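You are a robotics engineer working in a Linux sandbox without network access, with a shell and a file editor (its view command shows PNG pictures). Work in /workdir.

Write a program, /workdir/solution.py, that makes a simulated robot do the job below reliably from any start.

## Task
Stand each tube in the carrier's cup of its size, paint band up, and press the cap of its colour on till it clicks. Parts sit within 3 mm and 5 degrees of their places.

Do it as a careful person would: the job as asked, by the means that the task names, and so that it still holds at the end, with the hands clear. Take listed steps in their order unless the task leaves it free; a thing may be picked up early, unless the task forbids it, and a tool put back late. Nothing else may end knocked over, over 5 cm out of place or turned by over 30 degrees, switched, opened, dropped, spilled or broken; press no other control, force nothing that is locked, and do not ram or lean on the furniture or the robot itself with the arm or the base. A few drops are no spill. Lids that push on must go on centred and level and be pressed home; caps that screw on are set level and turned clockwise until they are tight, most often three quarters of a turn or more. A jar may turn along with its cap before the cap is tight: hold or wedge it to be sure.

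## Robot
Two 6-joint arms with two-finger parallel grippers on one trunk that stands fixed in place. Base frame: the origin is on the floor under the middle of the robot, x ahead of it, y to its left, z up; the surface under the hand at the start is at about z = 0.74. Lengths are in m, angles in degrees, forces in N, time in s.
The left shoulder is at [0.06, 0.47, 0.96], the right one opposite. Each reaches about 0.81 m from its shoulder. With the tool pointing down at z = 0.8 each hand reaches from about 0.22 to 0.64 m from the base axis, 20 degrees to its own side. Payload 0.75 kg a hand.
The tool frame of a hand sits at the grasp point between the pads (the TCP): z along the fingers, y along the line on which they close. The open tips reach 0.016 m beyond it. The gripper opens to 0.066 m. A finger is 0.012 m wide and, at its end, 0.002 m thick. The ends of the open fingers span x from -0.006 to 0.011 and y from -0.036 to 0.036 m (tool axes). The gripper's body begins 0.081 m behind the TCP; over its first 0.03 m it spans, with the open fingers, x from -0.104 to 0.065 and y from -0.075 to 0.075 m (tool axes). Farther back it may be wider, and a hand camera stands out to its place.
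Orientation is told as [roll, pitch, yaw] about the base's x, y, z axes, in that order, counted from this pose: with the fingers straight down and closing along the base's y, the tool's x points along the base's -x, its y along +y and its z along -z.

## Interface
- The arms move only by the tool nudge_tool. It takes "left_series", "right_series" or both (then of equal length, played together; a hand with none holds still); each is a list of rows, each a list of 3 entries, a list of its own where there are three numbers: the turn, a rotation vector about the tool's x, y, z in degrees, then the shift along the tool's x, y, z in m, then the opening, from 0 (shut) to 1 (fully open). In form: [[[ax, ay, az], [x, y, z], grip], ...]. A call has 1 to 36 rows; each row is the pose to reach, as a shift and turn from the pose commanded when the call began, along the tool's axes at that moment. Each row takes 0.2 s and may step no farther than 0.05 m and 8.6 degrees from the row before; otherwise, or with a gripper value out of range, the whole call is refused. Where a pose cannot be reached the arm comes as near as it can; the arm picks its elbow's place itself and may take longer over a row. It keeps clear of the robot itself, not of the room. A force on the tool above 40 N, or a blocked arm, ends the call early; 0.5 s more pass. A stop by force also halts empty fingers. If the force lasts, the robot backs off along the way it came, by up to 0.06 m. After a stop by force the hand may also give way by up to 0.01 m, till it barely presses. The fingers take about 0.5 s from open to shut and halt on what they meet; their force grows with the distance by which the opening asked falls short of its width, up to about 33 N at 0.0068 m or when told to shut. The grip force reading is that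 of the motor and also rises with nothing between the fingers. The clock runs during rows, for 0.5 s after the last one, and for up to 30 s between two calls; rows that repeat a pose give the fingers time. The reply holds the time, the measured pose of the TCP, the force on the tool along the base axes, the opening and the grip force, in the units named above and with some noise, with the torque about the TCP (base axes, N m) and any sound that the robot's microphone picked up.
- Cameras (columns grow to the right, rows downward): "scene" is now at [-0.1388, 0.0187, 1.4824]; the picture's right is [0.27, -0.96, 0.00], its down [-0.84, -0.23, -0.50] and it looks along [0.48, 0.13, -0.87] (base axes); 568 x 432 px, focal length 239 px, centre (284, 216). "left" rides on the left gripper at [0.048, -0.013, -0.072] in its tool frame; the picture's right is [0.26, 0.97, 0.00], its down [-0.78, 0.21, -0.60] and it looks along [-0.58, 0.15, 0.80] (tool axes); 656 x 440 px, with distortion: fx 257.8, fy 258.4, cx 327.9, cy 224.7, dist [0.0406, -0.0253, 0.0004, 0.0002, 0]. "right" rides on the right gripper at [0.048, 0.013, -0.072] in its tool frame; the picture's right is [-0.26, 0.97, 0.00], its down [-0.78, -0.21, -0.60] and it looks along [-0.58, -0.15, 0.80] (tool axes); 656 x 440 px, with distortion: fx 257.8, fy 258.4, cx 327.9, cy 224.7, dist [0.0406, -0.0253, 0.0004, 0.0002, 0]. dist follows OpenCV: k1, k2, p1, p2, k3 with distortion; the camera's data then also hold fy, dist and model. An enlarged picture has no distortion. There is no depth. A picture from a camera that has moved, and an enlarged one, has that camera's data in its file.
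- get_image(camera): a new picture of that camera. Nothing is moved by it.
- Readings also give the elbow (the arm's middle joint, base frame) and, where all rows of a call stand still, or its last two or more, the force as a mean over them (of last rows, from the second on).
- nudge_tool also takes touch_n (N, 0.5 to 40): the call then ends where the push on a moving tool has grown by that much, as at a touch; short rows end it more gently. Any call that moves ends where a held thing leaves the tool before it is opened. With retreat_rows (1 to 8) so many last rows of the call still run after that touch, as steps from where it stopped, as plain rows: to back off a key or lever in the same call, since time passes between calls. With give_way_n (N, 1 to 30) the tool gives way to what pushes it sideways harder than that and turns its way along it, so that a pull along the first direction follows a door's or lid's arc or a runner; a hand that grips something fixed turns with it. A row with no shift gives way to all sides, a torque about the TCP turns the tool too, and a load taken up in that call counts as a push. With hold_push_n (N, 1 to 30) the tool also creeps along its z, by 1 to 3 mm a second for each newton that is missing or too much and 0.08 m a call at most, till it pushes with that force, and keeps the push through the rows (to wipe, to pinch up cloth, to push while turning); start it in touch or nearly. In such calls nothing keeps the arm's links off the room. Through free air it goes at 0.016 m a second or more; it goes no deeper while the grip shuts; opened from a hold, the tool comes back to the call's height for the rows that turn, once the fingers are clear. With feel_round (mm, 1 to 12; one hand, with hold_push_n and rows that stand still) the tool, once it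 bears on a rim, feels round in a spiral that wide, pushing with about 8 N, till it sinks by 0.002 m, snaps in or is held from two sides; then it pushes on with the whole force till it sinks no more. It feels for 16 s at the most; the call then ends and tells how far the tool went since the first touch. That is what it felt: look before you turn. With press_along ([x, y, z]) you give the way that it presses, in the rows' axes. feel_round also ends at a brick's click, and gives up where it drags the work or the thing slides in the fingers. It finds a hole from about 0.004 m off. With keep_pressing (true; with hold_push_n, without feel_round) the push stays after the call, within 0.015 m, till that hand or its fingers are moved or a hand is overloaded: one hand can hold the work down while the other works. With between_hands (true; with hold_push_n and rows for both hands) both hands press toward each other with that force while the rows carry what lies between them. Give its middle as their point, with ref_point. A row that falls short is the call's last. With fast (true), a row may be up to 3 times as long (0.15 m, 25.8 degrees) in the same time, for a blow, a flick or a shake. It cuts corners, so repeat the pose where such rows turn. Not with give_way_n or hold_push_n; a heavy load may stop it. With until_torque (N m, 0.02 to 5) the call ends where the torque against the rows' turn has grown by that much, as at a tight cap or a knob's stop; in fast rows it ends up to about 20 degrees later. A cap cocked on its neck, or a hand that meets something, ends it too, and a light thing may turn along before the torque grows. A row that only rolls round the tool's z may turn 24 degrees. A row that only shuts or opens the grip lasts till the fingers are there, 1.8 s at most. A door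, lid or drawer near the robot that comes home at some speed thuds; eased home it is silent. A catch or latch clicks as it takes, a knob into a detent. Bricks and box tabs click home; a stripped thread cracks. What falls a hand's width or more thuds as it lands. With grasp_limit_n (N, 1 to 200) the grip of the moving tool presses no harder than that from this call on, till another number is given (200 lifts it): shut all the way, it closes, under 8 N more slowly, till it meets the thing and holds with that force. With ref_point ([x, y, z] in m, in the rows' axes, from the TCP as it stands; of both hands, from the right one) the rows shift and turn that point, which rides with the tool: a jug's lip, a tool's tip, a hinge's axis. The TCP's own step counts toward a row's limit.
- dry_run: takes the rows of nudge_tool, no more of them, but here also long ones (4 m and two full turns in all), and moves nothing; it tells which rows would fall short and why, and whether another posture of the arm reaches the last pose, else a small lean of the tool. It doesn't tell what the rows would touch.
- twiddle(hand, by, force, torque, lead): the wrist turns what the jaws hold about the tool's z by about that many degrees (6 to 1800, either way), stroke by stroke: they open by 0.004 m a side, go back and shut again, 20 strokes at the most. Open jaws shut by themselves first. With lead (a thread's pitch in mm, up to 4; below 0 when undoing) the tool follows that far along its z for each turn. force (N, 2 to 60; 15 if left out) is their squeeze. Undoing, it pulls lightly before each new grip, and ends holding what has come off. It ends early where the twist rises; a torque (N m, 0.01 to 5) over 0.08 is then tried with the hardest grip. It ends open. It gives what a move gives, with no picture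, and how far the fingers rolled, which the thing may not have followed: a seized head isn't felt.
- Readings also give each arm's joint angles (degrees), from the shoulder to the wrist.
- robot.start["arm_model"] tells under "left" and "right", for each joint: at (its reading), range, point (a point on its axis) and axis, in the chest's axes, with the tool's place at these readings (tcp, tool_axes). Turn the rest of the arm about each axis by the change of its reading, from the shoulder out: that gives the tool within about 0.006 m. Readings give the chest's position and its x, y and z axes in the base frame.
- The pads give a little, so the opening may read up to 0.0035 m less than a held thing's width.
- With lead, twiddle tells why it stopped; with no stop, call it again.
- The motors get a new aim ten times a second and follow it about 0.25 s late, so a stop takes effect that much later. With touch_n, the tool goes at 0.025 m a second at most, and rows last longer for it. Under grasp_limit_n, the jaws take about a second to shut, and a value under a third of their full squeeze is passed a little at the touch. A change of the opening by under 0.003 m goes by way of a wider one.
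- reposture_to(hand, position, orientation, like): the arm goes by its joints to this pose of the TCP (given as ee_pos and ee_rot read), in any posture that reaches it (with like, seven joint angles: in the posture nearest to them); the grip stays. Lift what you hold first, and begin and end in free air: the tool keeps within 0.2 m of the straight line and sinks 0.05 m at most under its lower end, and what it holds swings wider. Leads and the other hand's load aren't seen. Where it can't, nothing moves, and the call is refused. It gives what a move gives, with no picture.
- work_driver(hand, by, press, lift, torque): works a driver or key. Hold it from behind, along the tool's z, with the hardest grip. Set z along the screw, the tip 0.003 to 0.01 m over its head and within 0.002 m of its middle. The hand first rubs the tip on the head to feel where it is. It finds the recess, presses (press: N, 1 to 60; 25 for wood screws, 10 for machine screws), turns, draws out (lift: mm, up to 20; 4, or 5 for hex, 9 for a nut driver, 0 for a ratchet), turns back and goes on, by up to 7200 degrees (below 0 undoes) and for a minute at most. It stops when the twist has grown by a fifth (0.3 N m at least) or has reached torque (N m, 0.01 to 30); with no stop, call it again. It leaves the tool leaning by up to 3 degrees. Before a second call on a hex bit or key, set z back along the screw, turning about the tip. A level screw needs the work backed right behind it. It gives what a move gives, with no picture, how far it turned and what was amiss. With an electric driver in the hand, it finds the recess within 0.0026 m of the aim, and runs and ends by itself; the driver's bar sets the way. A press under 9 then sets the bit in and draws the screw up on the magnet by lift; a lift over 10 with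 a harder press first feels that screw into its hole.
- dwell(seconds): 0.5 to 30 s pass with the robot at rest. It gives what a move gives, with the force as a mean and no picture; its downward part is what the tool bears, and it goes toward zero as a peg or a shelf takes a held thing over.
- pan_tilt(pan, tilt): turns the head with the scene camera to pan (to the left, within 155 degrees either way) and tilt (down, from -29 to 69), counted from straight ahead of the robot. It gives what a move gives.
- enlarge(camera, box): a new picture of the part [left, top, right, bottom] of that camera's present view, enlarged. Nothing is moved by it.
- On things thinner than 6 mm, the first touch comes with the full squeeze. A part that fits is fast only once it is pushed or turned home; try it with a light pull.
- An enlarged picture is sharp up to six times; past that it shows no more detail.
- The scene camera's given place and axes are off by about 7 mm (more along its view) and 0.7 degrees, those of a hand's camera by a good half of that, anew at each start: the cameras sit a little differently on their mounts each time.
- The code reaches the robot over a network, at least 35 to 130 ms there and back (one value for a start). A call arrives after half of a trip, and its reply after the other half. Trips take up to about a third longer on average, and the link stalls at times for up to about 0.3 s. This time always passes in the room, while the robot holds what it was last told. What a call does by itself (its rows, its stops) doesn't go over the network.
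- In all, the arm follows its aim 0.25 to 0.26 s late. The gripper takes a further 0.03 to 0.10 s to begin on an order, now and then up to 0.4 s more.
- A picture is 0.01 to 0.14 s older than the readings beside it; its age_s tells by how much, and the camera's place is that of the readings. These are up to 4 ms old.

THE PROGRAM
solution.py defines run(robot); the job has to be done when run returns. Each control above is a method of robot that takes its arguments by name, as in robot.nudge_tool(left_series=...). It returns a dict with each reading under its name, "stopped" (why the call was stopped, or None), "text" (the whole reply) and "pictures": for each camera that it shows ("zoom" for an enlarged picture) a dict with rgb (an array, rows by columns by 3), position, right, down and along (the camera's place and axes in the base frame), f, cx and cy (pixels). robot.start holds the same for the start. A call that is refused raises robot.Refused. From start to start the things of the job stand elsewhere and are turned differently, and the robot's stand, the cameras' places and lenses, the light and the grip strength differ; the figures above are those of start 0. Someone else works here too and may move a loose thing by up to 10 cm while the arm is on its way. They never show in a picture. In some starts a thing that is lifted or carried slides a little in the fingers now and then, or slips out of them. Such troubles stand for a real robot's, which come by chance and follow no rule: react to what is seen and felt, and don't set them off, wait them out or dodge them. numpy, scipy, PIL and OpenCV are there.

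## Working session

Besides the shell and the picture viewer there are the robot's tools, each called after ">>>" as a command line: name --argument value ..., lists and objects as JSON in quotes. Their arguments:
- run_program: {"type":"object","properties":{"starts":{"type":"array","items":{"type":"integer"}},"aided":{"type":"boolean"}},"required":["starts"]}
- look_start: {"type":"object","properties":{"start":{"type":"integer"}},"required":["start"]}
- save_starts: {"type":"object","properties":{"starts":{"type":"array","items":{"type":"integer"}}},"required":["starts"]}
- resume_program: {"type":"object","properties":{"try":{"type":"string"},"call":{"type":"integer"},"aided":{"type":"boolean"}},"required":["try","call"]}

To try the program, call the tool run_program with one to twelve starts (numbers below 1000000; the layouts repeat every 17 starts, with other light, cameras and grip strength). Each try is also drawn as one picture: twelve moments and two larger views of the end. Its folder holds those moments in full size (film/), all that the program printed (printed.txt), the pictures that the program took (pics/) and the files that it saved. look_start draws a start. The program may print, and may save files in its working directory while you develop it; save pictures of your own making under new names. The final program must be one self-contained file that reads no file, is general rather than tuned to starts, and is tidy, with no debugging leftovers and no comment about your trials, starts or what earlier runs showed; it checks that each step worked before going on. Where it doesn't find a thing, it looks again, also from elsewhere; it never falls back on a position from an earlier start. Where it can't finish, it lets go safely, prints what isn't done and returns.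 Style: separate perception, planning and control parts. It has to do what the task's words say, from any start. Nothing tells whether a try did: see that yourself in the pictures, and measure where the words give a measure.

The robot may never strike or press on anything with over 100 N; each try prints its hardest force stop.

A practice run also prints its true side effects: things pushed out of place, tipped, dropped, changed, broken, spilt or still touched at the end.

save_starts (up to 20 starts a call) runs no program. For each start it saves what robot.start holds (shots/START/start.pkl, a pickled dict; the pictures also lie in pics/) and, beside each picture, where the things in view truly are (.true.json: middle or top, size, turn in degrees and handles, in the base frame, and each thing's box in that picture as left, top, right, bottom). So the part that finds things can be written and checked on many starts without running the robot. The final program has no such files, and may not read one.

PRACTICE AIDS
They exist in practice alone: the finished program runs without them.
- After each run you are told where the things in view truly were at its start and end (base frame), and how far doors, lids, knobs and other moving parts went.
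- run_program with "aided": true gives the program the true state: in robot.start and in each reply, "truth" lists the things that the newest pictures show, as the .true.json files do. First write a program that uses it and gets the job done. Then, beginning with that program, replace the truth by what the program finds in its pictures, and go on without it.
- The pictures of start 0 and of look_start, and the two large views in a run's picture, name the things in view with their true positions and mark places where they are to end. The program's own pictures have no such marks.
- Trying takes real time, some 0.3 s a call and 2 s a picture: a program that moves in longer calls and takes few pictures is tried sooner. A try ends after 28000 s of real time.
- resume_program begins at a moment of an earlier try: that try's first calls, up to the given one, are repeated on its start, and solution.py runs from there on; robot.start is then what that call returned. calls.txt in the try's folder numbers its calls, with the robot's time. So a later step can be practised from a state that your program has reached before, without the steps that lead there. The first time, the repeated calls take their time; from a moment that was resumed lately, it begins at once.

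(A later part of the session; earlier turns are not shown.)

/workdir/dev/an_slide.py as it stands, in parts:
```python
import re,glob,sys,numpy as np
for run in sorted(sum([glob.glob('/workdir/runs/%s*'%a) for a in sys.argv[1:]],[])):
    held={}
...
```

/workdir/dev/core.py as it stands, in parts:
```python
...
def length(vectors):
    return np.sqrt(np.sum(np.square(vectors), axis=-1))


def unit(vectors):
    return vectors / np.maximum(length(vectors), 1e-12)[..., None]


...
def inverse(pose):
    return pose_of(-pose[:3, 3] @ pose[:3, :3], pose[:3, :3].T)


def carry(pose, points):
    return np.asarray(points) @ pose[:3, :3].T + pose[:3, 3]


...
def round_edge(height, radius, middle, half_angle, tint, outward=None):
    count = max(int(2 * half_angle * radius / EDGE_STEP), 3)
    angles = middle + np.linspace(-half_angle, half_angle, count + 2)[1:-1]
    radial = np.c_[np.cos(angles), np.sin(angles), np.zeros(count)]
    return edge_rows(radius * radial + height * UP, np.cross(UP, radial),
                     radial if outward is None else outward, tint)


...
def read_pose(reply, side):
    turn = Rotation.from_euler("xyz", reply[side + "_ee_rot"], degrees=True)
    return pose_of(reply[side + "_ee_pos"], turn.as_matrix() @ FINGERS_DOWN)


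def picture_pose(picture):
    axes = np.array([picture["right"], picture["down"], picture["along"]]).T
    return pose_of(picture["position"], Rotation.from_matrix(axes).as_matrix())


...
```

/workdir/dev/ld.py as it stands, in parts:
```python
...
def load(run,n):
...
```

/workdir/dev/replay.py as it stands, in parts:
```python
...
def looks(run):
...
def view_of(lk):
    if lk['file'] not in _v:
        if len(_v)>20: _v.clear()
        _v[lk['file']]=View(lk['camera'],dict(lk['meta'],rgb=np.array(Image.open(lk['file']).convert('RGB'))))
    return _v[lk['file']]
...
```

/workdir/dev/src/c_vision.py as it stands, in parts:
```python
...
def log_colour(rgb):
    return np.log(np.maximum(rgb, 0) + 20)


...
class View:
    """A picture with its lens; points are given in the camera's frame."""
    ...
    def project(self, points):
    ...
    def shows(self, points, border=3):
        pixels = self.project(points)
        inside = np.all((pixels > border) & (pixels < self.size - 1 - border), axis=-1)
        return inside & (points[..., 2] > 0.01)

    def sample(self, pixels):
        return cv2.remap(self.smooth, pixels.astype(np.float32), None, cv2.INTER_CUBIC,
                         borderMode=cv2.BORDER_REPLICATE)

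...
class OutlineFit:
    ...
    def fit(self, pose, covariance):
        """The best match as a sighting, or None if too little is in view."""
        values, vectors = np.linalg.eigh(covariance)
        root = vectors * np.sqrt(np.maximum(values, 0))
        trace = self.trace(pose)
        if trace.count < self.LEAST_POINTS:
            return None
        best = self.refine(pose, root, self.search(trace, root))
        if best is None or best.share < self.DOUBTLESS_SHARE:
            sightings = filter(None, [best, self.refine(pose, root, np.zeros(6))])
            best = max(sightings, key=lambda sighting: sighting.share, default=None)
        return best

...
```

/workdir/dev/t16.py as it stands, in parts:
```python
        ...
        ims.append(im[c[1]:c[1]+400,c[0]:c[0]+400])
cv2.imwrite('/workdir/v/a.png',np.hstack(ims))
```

```bash
cd /workdir/dev; cat > t17.py <<'E'
import sys
from replay import *
rows=[]
for run,name,lo,hi in (('024_start35','blue cap',0,475),('024_start36','red cap',0,660),('024_start37','blue cap',0,650)):
    run='/workdir/runs/'+run; LK=looks(run); up=[];dn=[]
    for lk in LK:
        if lk['part']==name and lk['result']=='found' and lo<=lk['n']<=hi and lk['parents'][name] is None and 'file' in lk:
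            v=view_of(lk); T=lk['sighting'][0]; c=v.project(T[:3,3]); r=0.028*v.focal[0]/length(T[:3,3])
            M=np.array([[80/r,0,80-c[0]*80/r],[0,80/r,80-c[1]*80/r]]); im=cv2.warpAffine(v.rgb[:,:,::-1].astype(np.uint8),M,(160,160),flags=cv2.INTER_CUBIC)
            cv2.putText(im,'%d %s'%(lk['n'],lk['camera']),(2,12),0,0.45,(0,255,255)); (dn if lk['truth'][name]['tilt']>90 else up).append(im)
    pick=lambda a,k:[a[i] for i in np.unique(np.linspace(0,len(a)-1,k).astype(int))] if a else []
    ims=pick(up,5)+pick(dn,6); ims+=[np.zeros((160,160,3),np.uint8)]*(11-len(ims)); rows.append(np.hstack(ims))
cv2.imwrite('/workdir/v/a.png',np.vstack(rows))
E
python3 t17.py
```

```text
(no output)
```

View /workdir/v/a.png

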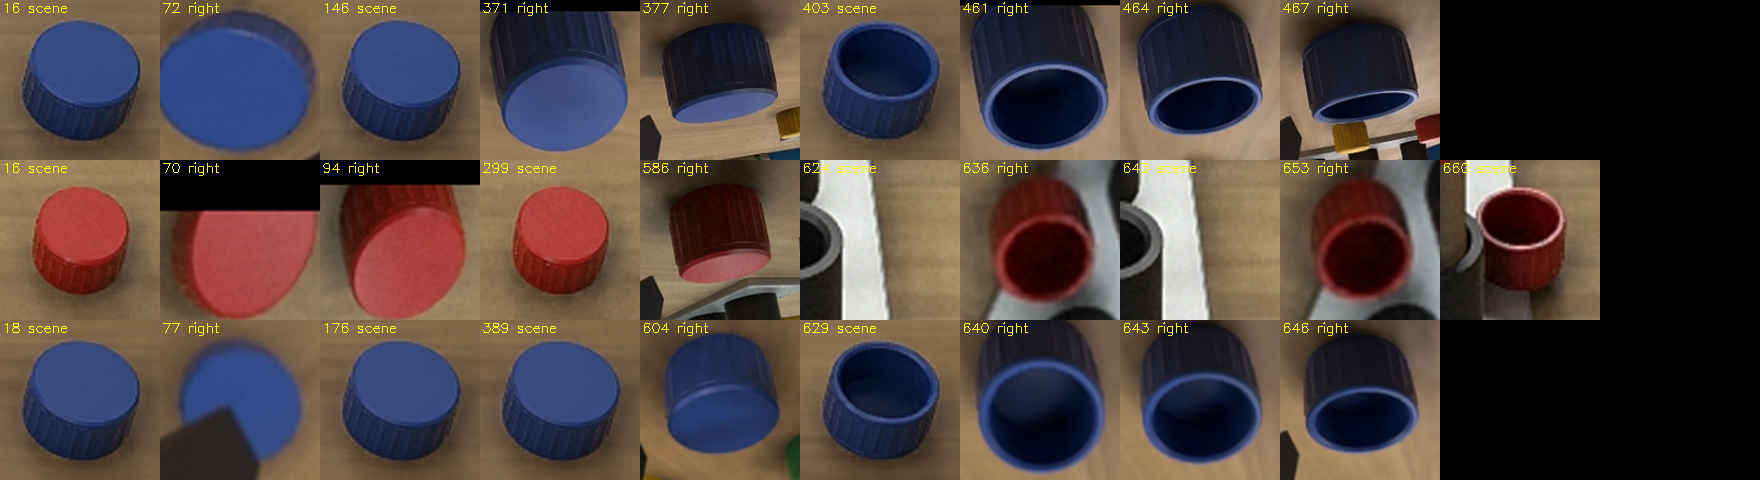

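```bash
cd /workdir/dev; ls ../runs/024_start36/film | head -20; grep -B6 -A2 "## STOP" ../runs/024_start36/out.txt | cut -c1-170 | head -24; python3 - <<'E'
import pickle
from core import *
np.set_printoptions(precision=3, suppress=True, linewidth=220)
L=pickle.load(open('../runs/024_start36/log.pkl','rb'))
for c in L['calls']:
    if c['r'].get('stopped'):
        s=c['kw']['hand']; T=read_pose(c['r'],s); print(c['n'],s,T[:3,3],'x',T[:3,0],'y',T[:3,1],'z',T[:3,2],c['kw']['position'],c['r'][s+'_contact_force'])
E
```

```text
00_0s.png
01_59s.png
02_128s.png
03_243s.png
04_440s.png
05_571s.png
06_726s.png
07_808s.png
08_889s.png
09_925s.png
10_961s.png
11_984s.png
     796 left green tube found n 132 share 0.83 sur 0.1 innov [-0.07 -0.13 -0.24] err [ 2.29 -4.62 -0.66] tilt 90/89.8
796 [682s cpu 98] advance green tube
796 [682s cpu 98] fetch green tube
796 [683s cpu 98] pick green tube 
796 [683s cpu 98] grasp green tube  
     801 left green tube found n 185 share 0.75 sur 1.7 innov [-1.02  2.91  2.01] err [ 1.39 -1.82  0.25] tilt 90/89.9
   ## STOP 802 reposture_to stopped (left hand): the arm was blocked (hand on the robot's body); the commanded pose is now the measured one
802 [693s cpu 98] note green tube the left arm was stopped: stopped (left hand): the arm was blocked (hand on the robot's body); the commanded pose is now the measured on
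802 [693s cpu 98] take_stock
--
     835 left green tube found n 135 share 0.82 sur 0.1 innov [-0.08 -0.14 -0.26] err [ 2.32 -5.14  0.01] tilt 90/89.8
835 [724s cpu 104] advance green tube
835 [724s cpu 104] fetch green tube
835 [724s cpu 105] pick green tube 
838 [732s cpu 105] grasp green tube  
     848 right green tube found n 209 share 0.83 sur 1.2 innov [1.93 5.63 2.12] err [ 3.06 -2.97 -0.39] tilt 90/89.7
   ## STOP 849 reposture_to stopped (right hand): the arm was blocked (hand on the robot's body); the commanded pose is now the measured one
849 [745s cpu 105] note green tube the right arm was stopped: stopped (right hand): the arm was blocked (hand on the robot's body); the commanded pose is now the measured
849 [745s cpu 105] take_stock
802 left [0.215 0.044 0.831] x [0.276 0.92  0.279] y [ 0.958 -0.286 -0.003] z [ 0.077  0.268 -0.96 ] [0.1970822754126348, 0.03072529759387871, 0.803646652832414] [-0.4, 1.9, -0.2]
849 right [0.22  0.02  0.825] x [0.481 0.829 0.286] y [ 0.868 -0.497 -0.017] z [ 0.128  0.256 -0.958] [0.20067244948681312, 0.03982260118909437, 0.8056060308514266] [0.3, -0.9, -0.1]
```

View /workdir/runs/024_start36/film.png

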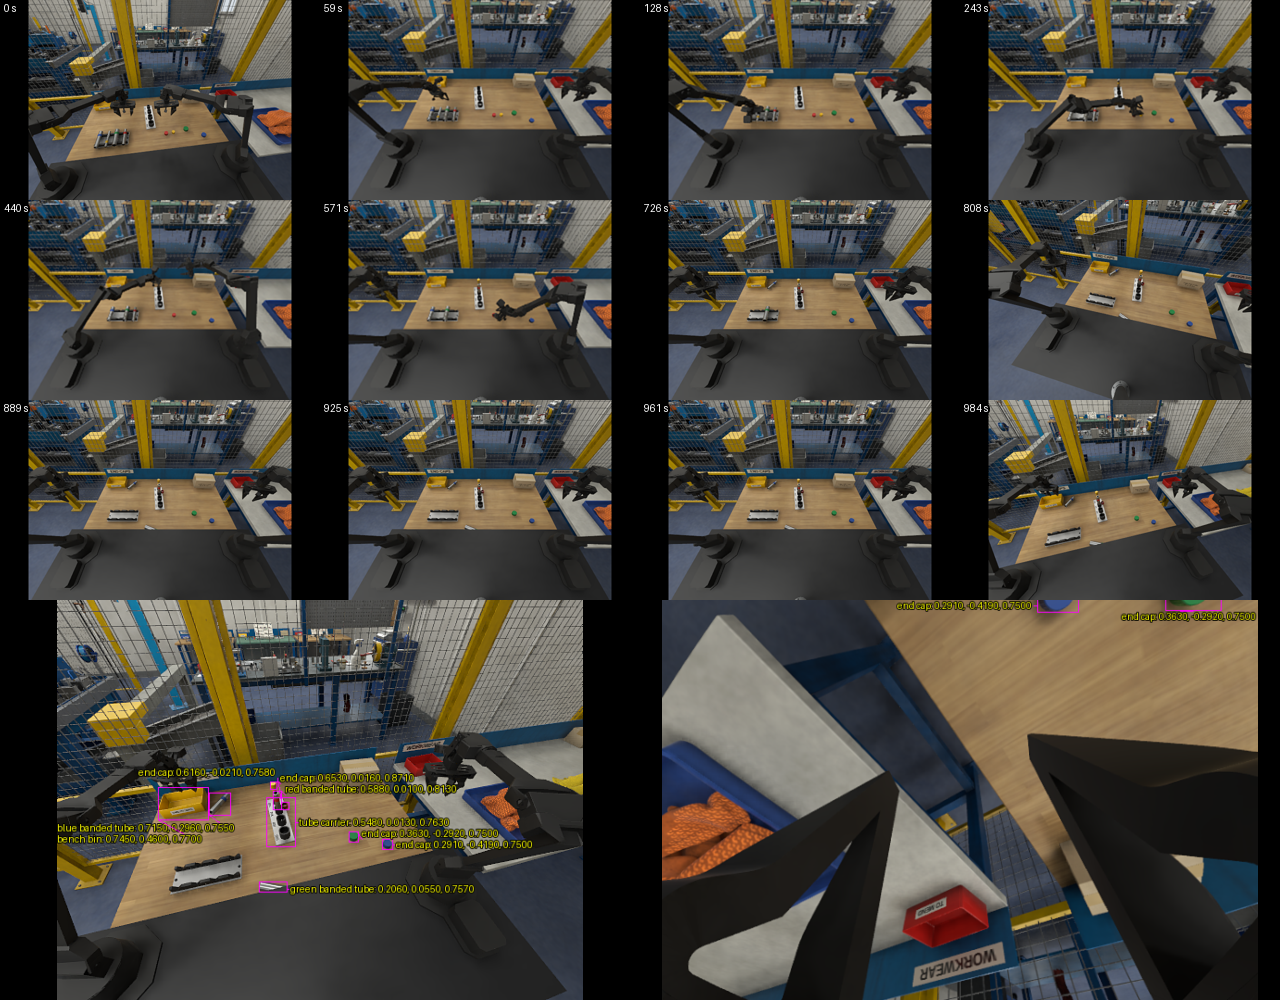

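```bash
cd /workdir/dev; cat > t18.py <<'E'
from replay import *
run='/workdir/runs/024_start36'; LK=looks(run); ims=[]
seen=set()
sel=[lk for lk in LK if lk['n'] in (796,801,848) and 'file' in lk]+[lk for lk in LK if lk['camera']=='scene' and lk['n']>630][:1]
f=sorted(glob.glob(run+'/pics/*scene.png'))[2]; m=json.load(open(f[:-4]+'.json')); print(f)
for lk in sel:
    if lk['n'] in seen: continue
    seen.add(lk['n'])
    if lk['camera']=='scene':
        cam=picture_pose(m); v=View('scene',dict(m,rgb=np.array(Image.open(f).convert('RGB'))))
    else: v=view_of(lk); cam=lk['cam']
    im=np.ascontiguousarray(v.rgb[:,:,::-1].astype(np.uint8))
    for x,z,col in ((0.2,0.8,(0,255,0)),(0.18,0.82,(0,0,255)),(0.16,0.85,(255,0,0)),(0.14,0.88,(0,255,255))):
        P=carry(inverse(cam),np.array([(x,y,z) for y in np.arange(-0.7,0.7,0.02)]))
        for p in v.project(P)[v.shows(P)]: cv2.circle(im,tuple(int(a) for a in p),1,col,-1)
    ims.append(cv2.copyMakeBorder(im,0,440-im.shape[0],0,656-im.shape[1],0))
cv2.imwrite('/workdir/v/a.png',np.vstack([np.hstack(ims[:2]),np.hstack(ims[2:4])]))
E
python3 t18.py
```

```text
/workdir/runs/024_start36/pics/1003_scene.png
```

View /workdir/v/a.png

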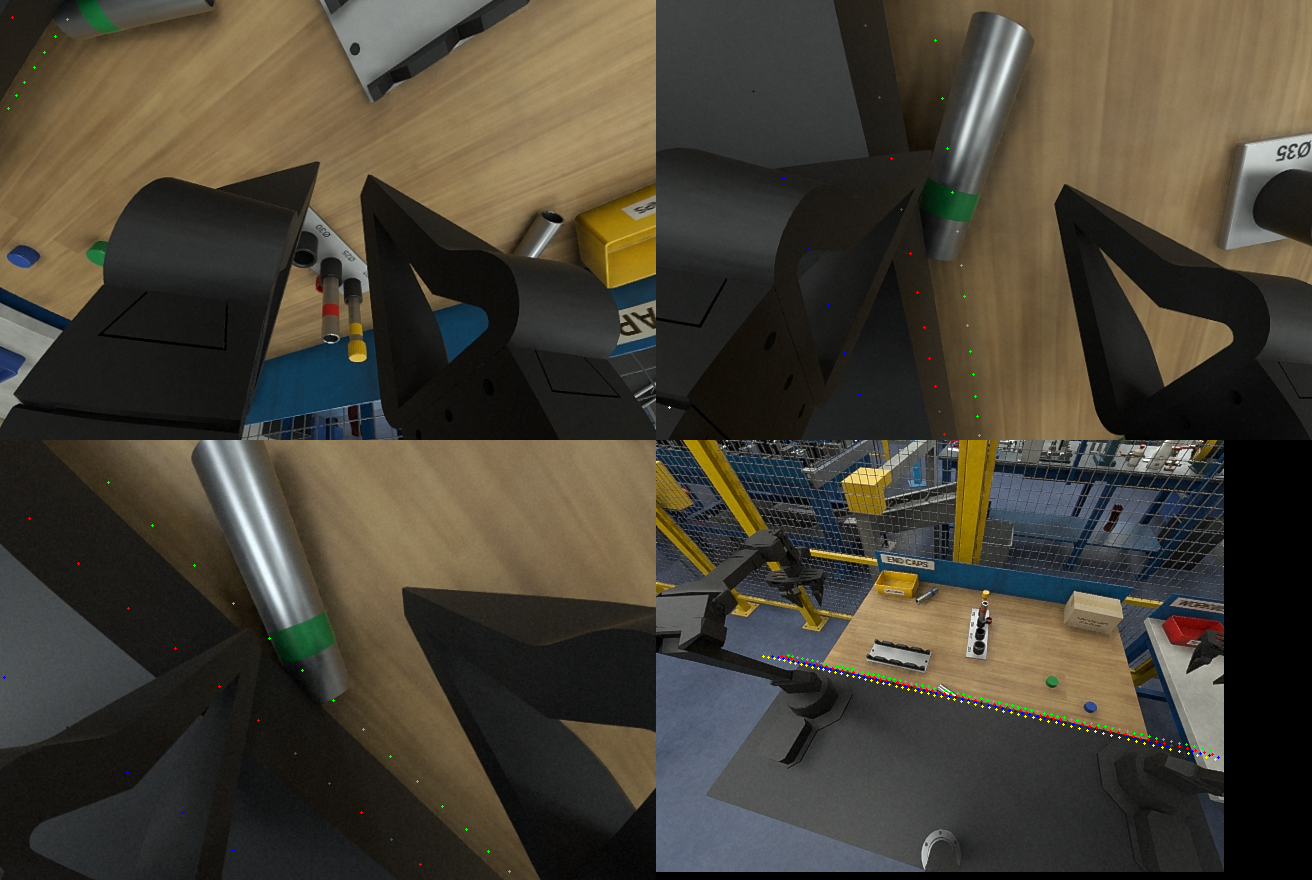

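```bash
cd /workdir/dev; ./fit.sh 024_start37 | cut -c1-260 | sed -n 1,22p; awk '/^4[0-9][0-9] .* mate blue tube/{p=1} p{print; n++} n>32{exit}' ../runs/024_start37/out.txt | cut -c1-180
cat > t19.py <<'E'
import sys
from replay import *
import collections
D=collections.defaultdict(list)
for run in sum([glob.glob('/workdir/runs/%s*'%a) for a in sys.argv[1:]],[]):
    for lk in looks(run):
        if lk['part'].endswith('cap') and lk['result']=='found' and 'file' in lk and lk['parents'][lk['part']] is None:
            cap=PARTS[lk['part']]; T=lk['sighting'][0]; v=view_of(lk); eye=inverse(T)[:3,3]
            way=np.sign(eye[2]); scale=v.focal[0]/length(eye)*abs(unit(eye)[2])
            def ring(r):
                P=carry(T,round_edge(way*cap.half,r,0,np.pi,'black')[:,:3]); P=P[v.shows(P)]
                return np.median(log_colour(v.sample(v.project(P)[None])).mean(-1))
            D[lk['truth'][lk['part']]['tilt']>90,min(int(scale/400),4)].append((ring(cap.radius-0.0015)-ring(cap.radius-0.005),lk['n'],run[-11:]))
for k in sorted(D):
    a=np.array([x[0] for x in D[k]]); print(k,len(a),np.percentile(a,[0,5,50,95,100]), max(D[k])[1:], min(D[k])[1:])
E
python3 t19.py 023 024
```

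```text
024_start37
  130 yellow tube: {DROP 136 yellow tube [617. 135. 888.]}
   !! 138 yellow tube practice drop
    [inspect]
   !! 164 yellow tube there is no way to take the yellow tube to its place
    [inspect]
   !! 182 yellow tube there is no way to take the yellow tube to its place
   
  212 red tube: {DROP 218 red tube [571. -23. 884.]}
   !! 220 red tube practice drop
   
  259 red cap: {DROP 261 red cap [450.  48. 878.]} {heard 262 thud}
   !! 263 red cap practice drop
   
  299 red cap: r2(-0.1 0.5 2.6) sd0.22>(-0.1 -0.2 -4.6) {snap}
  371 blue tube: {DROP 372 blue tube [392. 404. 878.]}
   !! 374 blue tube practice drop
   
  406 blue tube: r2(-0.4 -0.1 4.6) sd0.23>(0.3 0.1 -1.7) r2(-0.2 -0.2 4.0) sd0.21>(0.5 0.2 -1.6) r3(-0.3 -0.5 2.5) sd0.19>(-0.1 -0.7 -0.9) r2(0.2 0.6 3.3) sd0.19>(0.2 0.5 -1.9)
   !! 515 blue tube the blue tube won't go home
   
  535 blue tube: r2(0.2 -0.1 3.4) sd0.19>(-0.3 -0.6 -5.2)
406 [346s cpu 58] mate blue tube 
406 [346s cpu 58] take_places blue tube 
     420 left blue tube found n 110 share 0.83 sur 0.5 innov [ 0.02 -0.06  0.45] err [ 0.36 -2.77 -0.46] tilt 1/0.6
     421 right carrier found n 350 share 0.85 sur 1.5 innov [-2.34  1.22 -1.75] err [-3.86 -4.54 -0.01] tilt 0/0.2
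     422 scene carrier found n 349 share 0.93 sur 2.0 innov [-0.28 -0.09  0.39] err [-3.85 -4.53 -0.01] tilt 0/0.2
   => offset [ -0.29   1.82 104.41] sd [2.03 3.03 3.51] lean 0.6 local [20.57 -0.01  5.94] slant 72.3 F [0.0, 1.0, -0.7] w 26.9
424 [365s cpu 58] hover left blue tube 
      runup 427 miss [-1.58 -0.82 -1.51] dq [ 0.    2.43 -0.07 -3.04 -1.88  3.36] q [ 52.66  43.53  86.63  35.64 -25.97 -27.7 ]
     428 left carrier found n 48 share 0.98 sur 0.4 innov [0.46 0.35 0.88] err [-3.85 -4.56 -0.01] tilt 0/0.2
     428 left blue tube found n 107 share 0.82 sur 0.4 innov [ 0.09 -0.04  0.08] err [-1.21 -3.19 -2.28] tilt 0/0.2
     429 right carrier found n 329 share 0.84 sur 1.7 innov [0.21 0.11 0.21] err [-3.82 -4.53 -0.01] tilt 0/0.2
     429 right blue tube found n 85 share 0.98 sur 2.1 innov [-2.2   0.53  1.37] err [-3.25 -2.6  -1.13] tilt 0/0.3
     430 scene carrier found n 204 share 0.95 sur 1.0 innov [-0.19 -0.01  0.19] err [-3.79 -4.6  -0.01] tilt 0/0.2
     430 scene blue tube found n 144 share 0.82 sur 1.5 innov [-0.15 -0.67  0.6 ] err [-3.2  -3.12 -0.82] tilt 0/0.4
   => offset [-3.93 -0.57  9.1 ] sd [0.19 0.25 0.28] lean 0.4 local [20.45 -0.02  5.29] slant 72.3 F [-3.1, 2.9, 1.6] w 26.6
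      runup 433 miss [-0.79 -0.31  0.65] dq [ 0.    2.47 -0.16 -2.78 -1.89  3.08] q [ 52.48  44.39  86.48  33.59 -26.36 -25.9 ]
     434 left carrier found n 51 share 0.94 sur 0.4 innov [-0.08 -0.09  0.35] err [-3.75 -4.66 -0.  ] tilt 0/0.2
     434 left blue tube found n 108 share 0.83 sur 2.0 innov [-0.03  0.27 -0.2 ] err [-3.2  -3.39 -0.64] tilt 0/0.2
     435 right carrier found n 328 share 0.84 sur 0.8 innov [ 0.1   0.2  -0.08] err [-3.74 -4.66 -0.  ] tilt 0/0.2
     435 right blue tube found n 91 share 1.00 sur 0.6 innov [0.11 0.   0.24] err [-3.14 -3.38 -0.45] tilt 0/0.2
     436 scene carrier found n 206 share 0.94 sur 0.9 innov [-0.23  0.    0.23] err [-3.74 -4.65  0.  ] tilt 0/0.2
     436 scene blue tube found n 145 share 0.83 sur 0.9 innov [-0.08 -0.17  0.33] err [-3.1  -3.4  -0.34] tilt 0/0.1
   => offset [-0.4  -0.15  4.57] sd [0.16 0.23 0.25] lean 0.1 local [20.63  0.07  5.13] slant 72.3 F [-3.2, 3.8, -0.3] w 26.6
436 [375s cpu 59] enter left blue tube 
      sunk 437 blue tube to -6.0 [ 0.9  -0.94 -1.67] F [-2.5, 5.0, 2.9]
     439 left carrier found n 56 share 0.93 sur 0.3 innov [-0.19  0.05  0.  ] err [-3.75 -4.65  0.  ] tilt 0/0.2
     439 left blue tube found n 109 share 0.93 sur 1.5 innov [-0.08  0.31 -0.19] err [-2.92 -3.47 -0.86] tilt 0/0.4
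     440 right carrier found n 333 share 0.84 sur 2.1 innov [ 0.29  0.23 -0.29] err [-3.74 -4.65  0.01] tilt 0/0.2
     440 right blue tube found n 71 share 1.00 sur 0.2 innov [ 0.09 -0.02  0.04] err [-2.9  -3.5  -0.78] tilt 0/0.4
     441 scene carrier found n 199 share 0.95 sur 0.9 innov [-0.09 -0.01  0.1 ] err [-3.74 -4.64  0.01] tilt 0/0.2
     441 scene blue tube found n 145 share 0.86 sur 1.0 innov [-0.02 -0.04  0.39] err [-2.85 -3.48 -0.59] tilt 0/0.5
   => offset [ 0.3   0.09 -1.68] sd [0.15 0.2  0.27] lean 0.5 local [20.94  0.21  4.88] slant 73.2 F [-2.5, 4.2, 3.3] w 26.6
     444 left carrier found n 37 share 0.97 sur 0.7 innov [ 0.23 -0.13  0.46] err [-3.75 -4.62  0.01] tilt 0/0.2Traceback (most recent call last):
  File "/workdir/dev/t19.py", line 13, in <module>
    D[lk['truth'][lk['part']]['tilt']>90,min(int(scale/400),4)].append((ring(cap.radius-0.0015)-ring(cap.radius-0.005),lk['n'],run[-11:]))
                                                                                                ~~~~^^^^^^^^^^^^^^^^^^
  File "/workdir/dev/t19.py", line 12, in ring
    return np.median(log_colour(v.sample(v.project(P)[None])).mean(-1))
                                ~~~~~~~~^^^^^^^^^^^^^^^^^^^^
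  File "/workdir/dev/core.py", line 666, in sample
    return cv2.remap(self.smooth, pixels.astype(np.float32), None, cv2.INTER_CUBIC,
           ~~~~~~~~~^^^^^^^^^^^^^^^^^^^^^^^^^^^^^^^^^^^^^^^^^^^^^^^^^^^^^^^^^^^^^^^
                     borderMode=cv2.BORDER_REPLICATE)
                     ^^^^^^^^^^^^^^^^^^^^^^^^^^^^^^^^
cv2.error: OpenCV(4.12.0) /io/opencv/modules/imgproc/src/imgwarp.cpp:1703: error: (-215:Assertion failed) !_map1.empty() in function 'remap'
```

```bash
cd /workdir/dev; ls; wc -l src/*.py; cat build.py; ls ../runs | tail -20
```

```text
an7.py
an_share.py
an_slide.py
an_steps.py
an_tau.py
an_x1.py
an_x2.py
an_x3.py
build.py
cal.pkl
core.py
core_old.py
dbg.py
dbg2.py
drop.py
e10.py
e2.py
e3.py
e4.py
e5.py
e6.py
e7.py
e8.py
e9.py
ed.py
exp_common.py
exp_fine.py
fit.sh
fit0.py
kin.py
ld.py
mk.sh
off.py
replay.py
sh.sh
src
src_v1
src_v2
stop_survey.py
t1.py
t10.py
t11.py
t12.py
t13.py
t14.py
t15.py
t16.py
t17.py
t18.py
t19.py
t2.py
t3.py
t4.py
t5.py
t6.py
t7.py
t8.py
t9.py
vis0.py
x1.py
  446 src/a_base.py
  177 src/b_belief.py
  182 src/c_vision.py
  284 src/d_eyes.py
  384 src/e_plan.py
  157 src/f_control.py
  289 src/g_skills.py
  190 src/h_job.py
 2109 total
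import sys,glob,py_compile
src=''.join(open(f).read() for f in sorted(glob.glob('/workdir/dev/src/*.py')))
open('/workdir/dev/core.py','w').write(src)
if 'clean' not in sys.argv:
    d=open('/workdir/dev/dbg.py').read().replace('EXTRA',open('/workdir/dev/dbg2.py').read())
    src+="\nQUIET=('travel','park','home','steer','posture_with','sink','posture_for','bring','allow_slide','observe','holds','check_hold','shift','over_mouth','offset','mouth','done','seated','next_part','look_at_load','approach','outlooks')\n"+d
    for f in sys.argv[1:]: src+=open(f).read()
open('/workdir/solution.py','w').write(src)
py_compile.compile('/workdir/solution.py',doraise=True)
018_start22
018_start23
018_start24
018_start25
018_start26
019_start27
019_start28
020_start27
021_start27
022_start27
022_start29
023_start30
023_start31
023_start32
023_start33
023_start34
023_start35
024_start35
024_start36
024_start37
```

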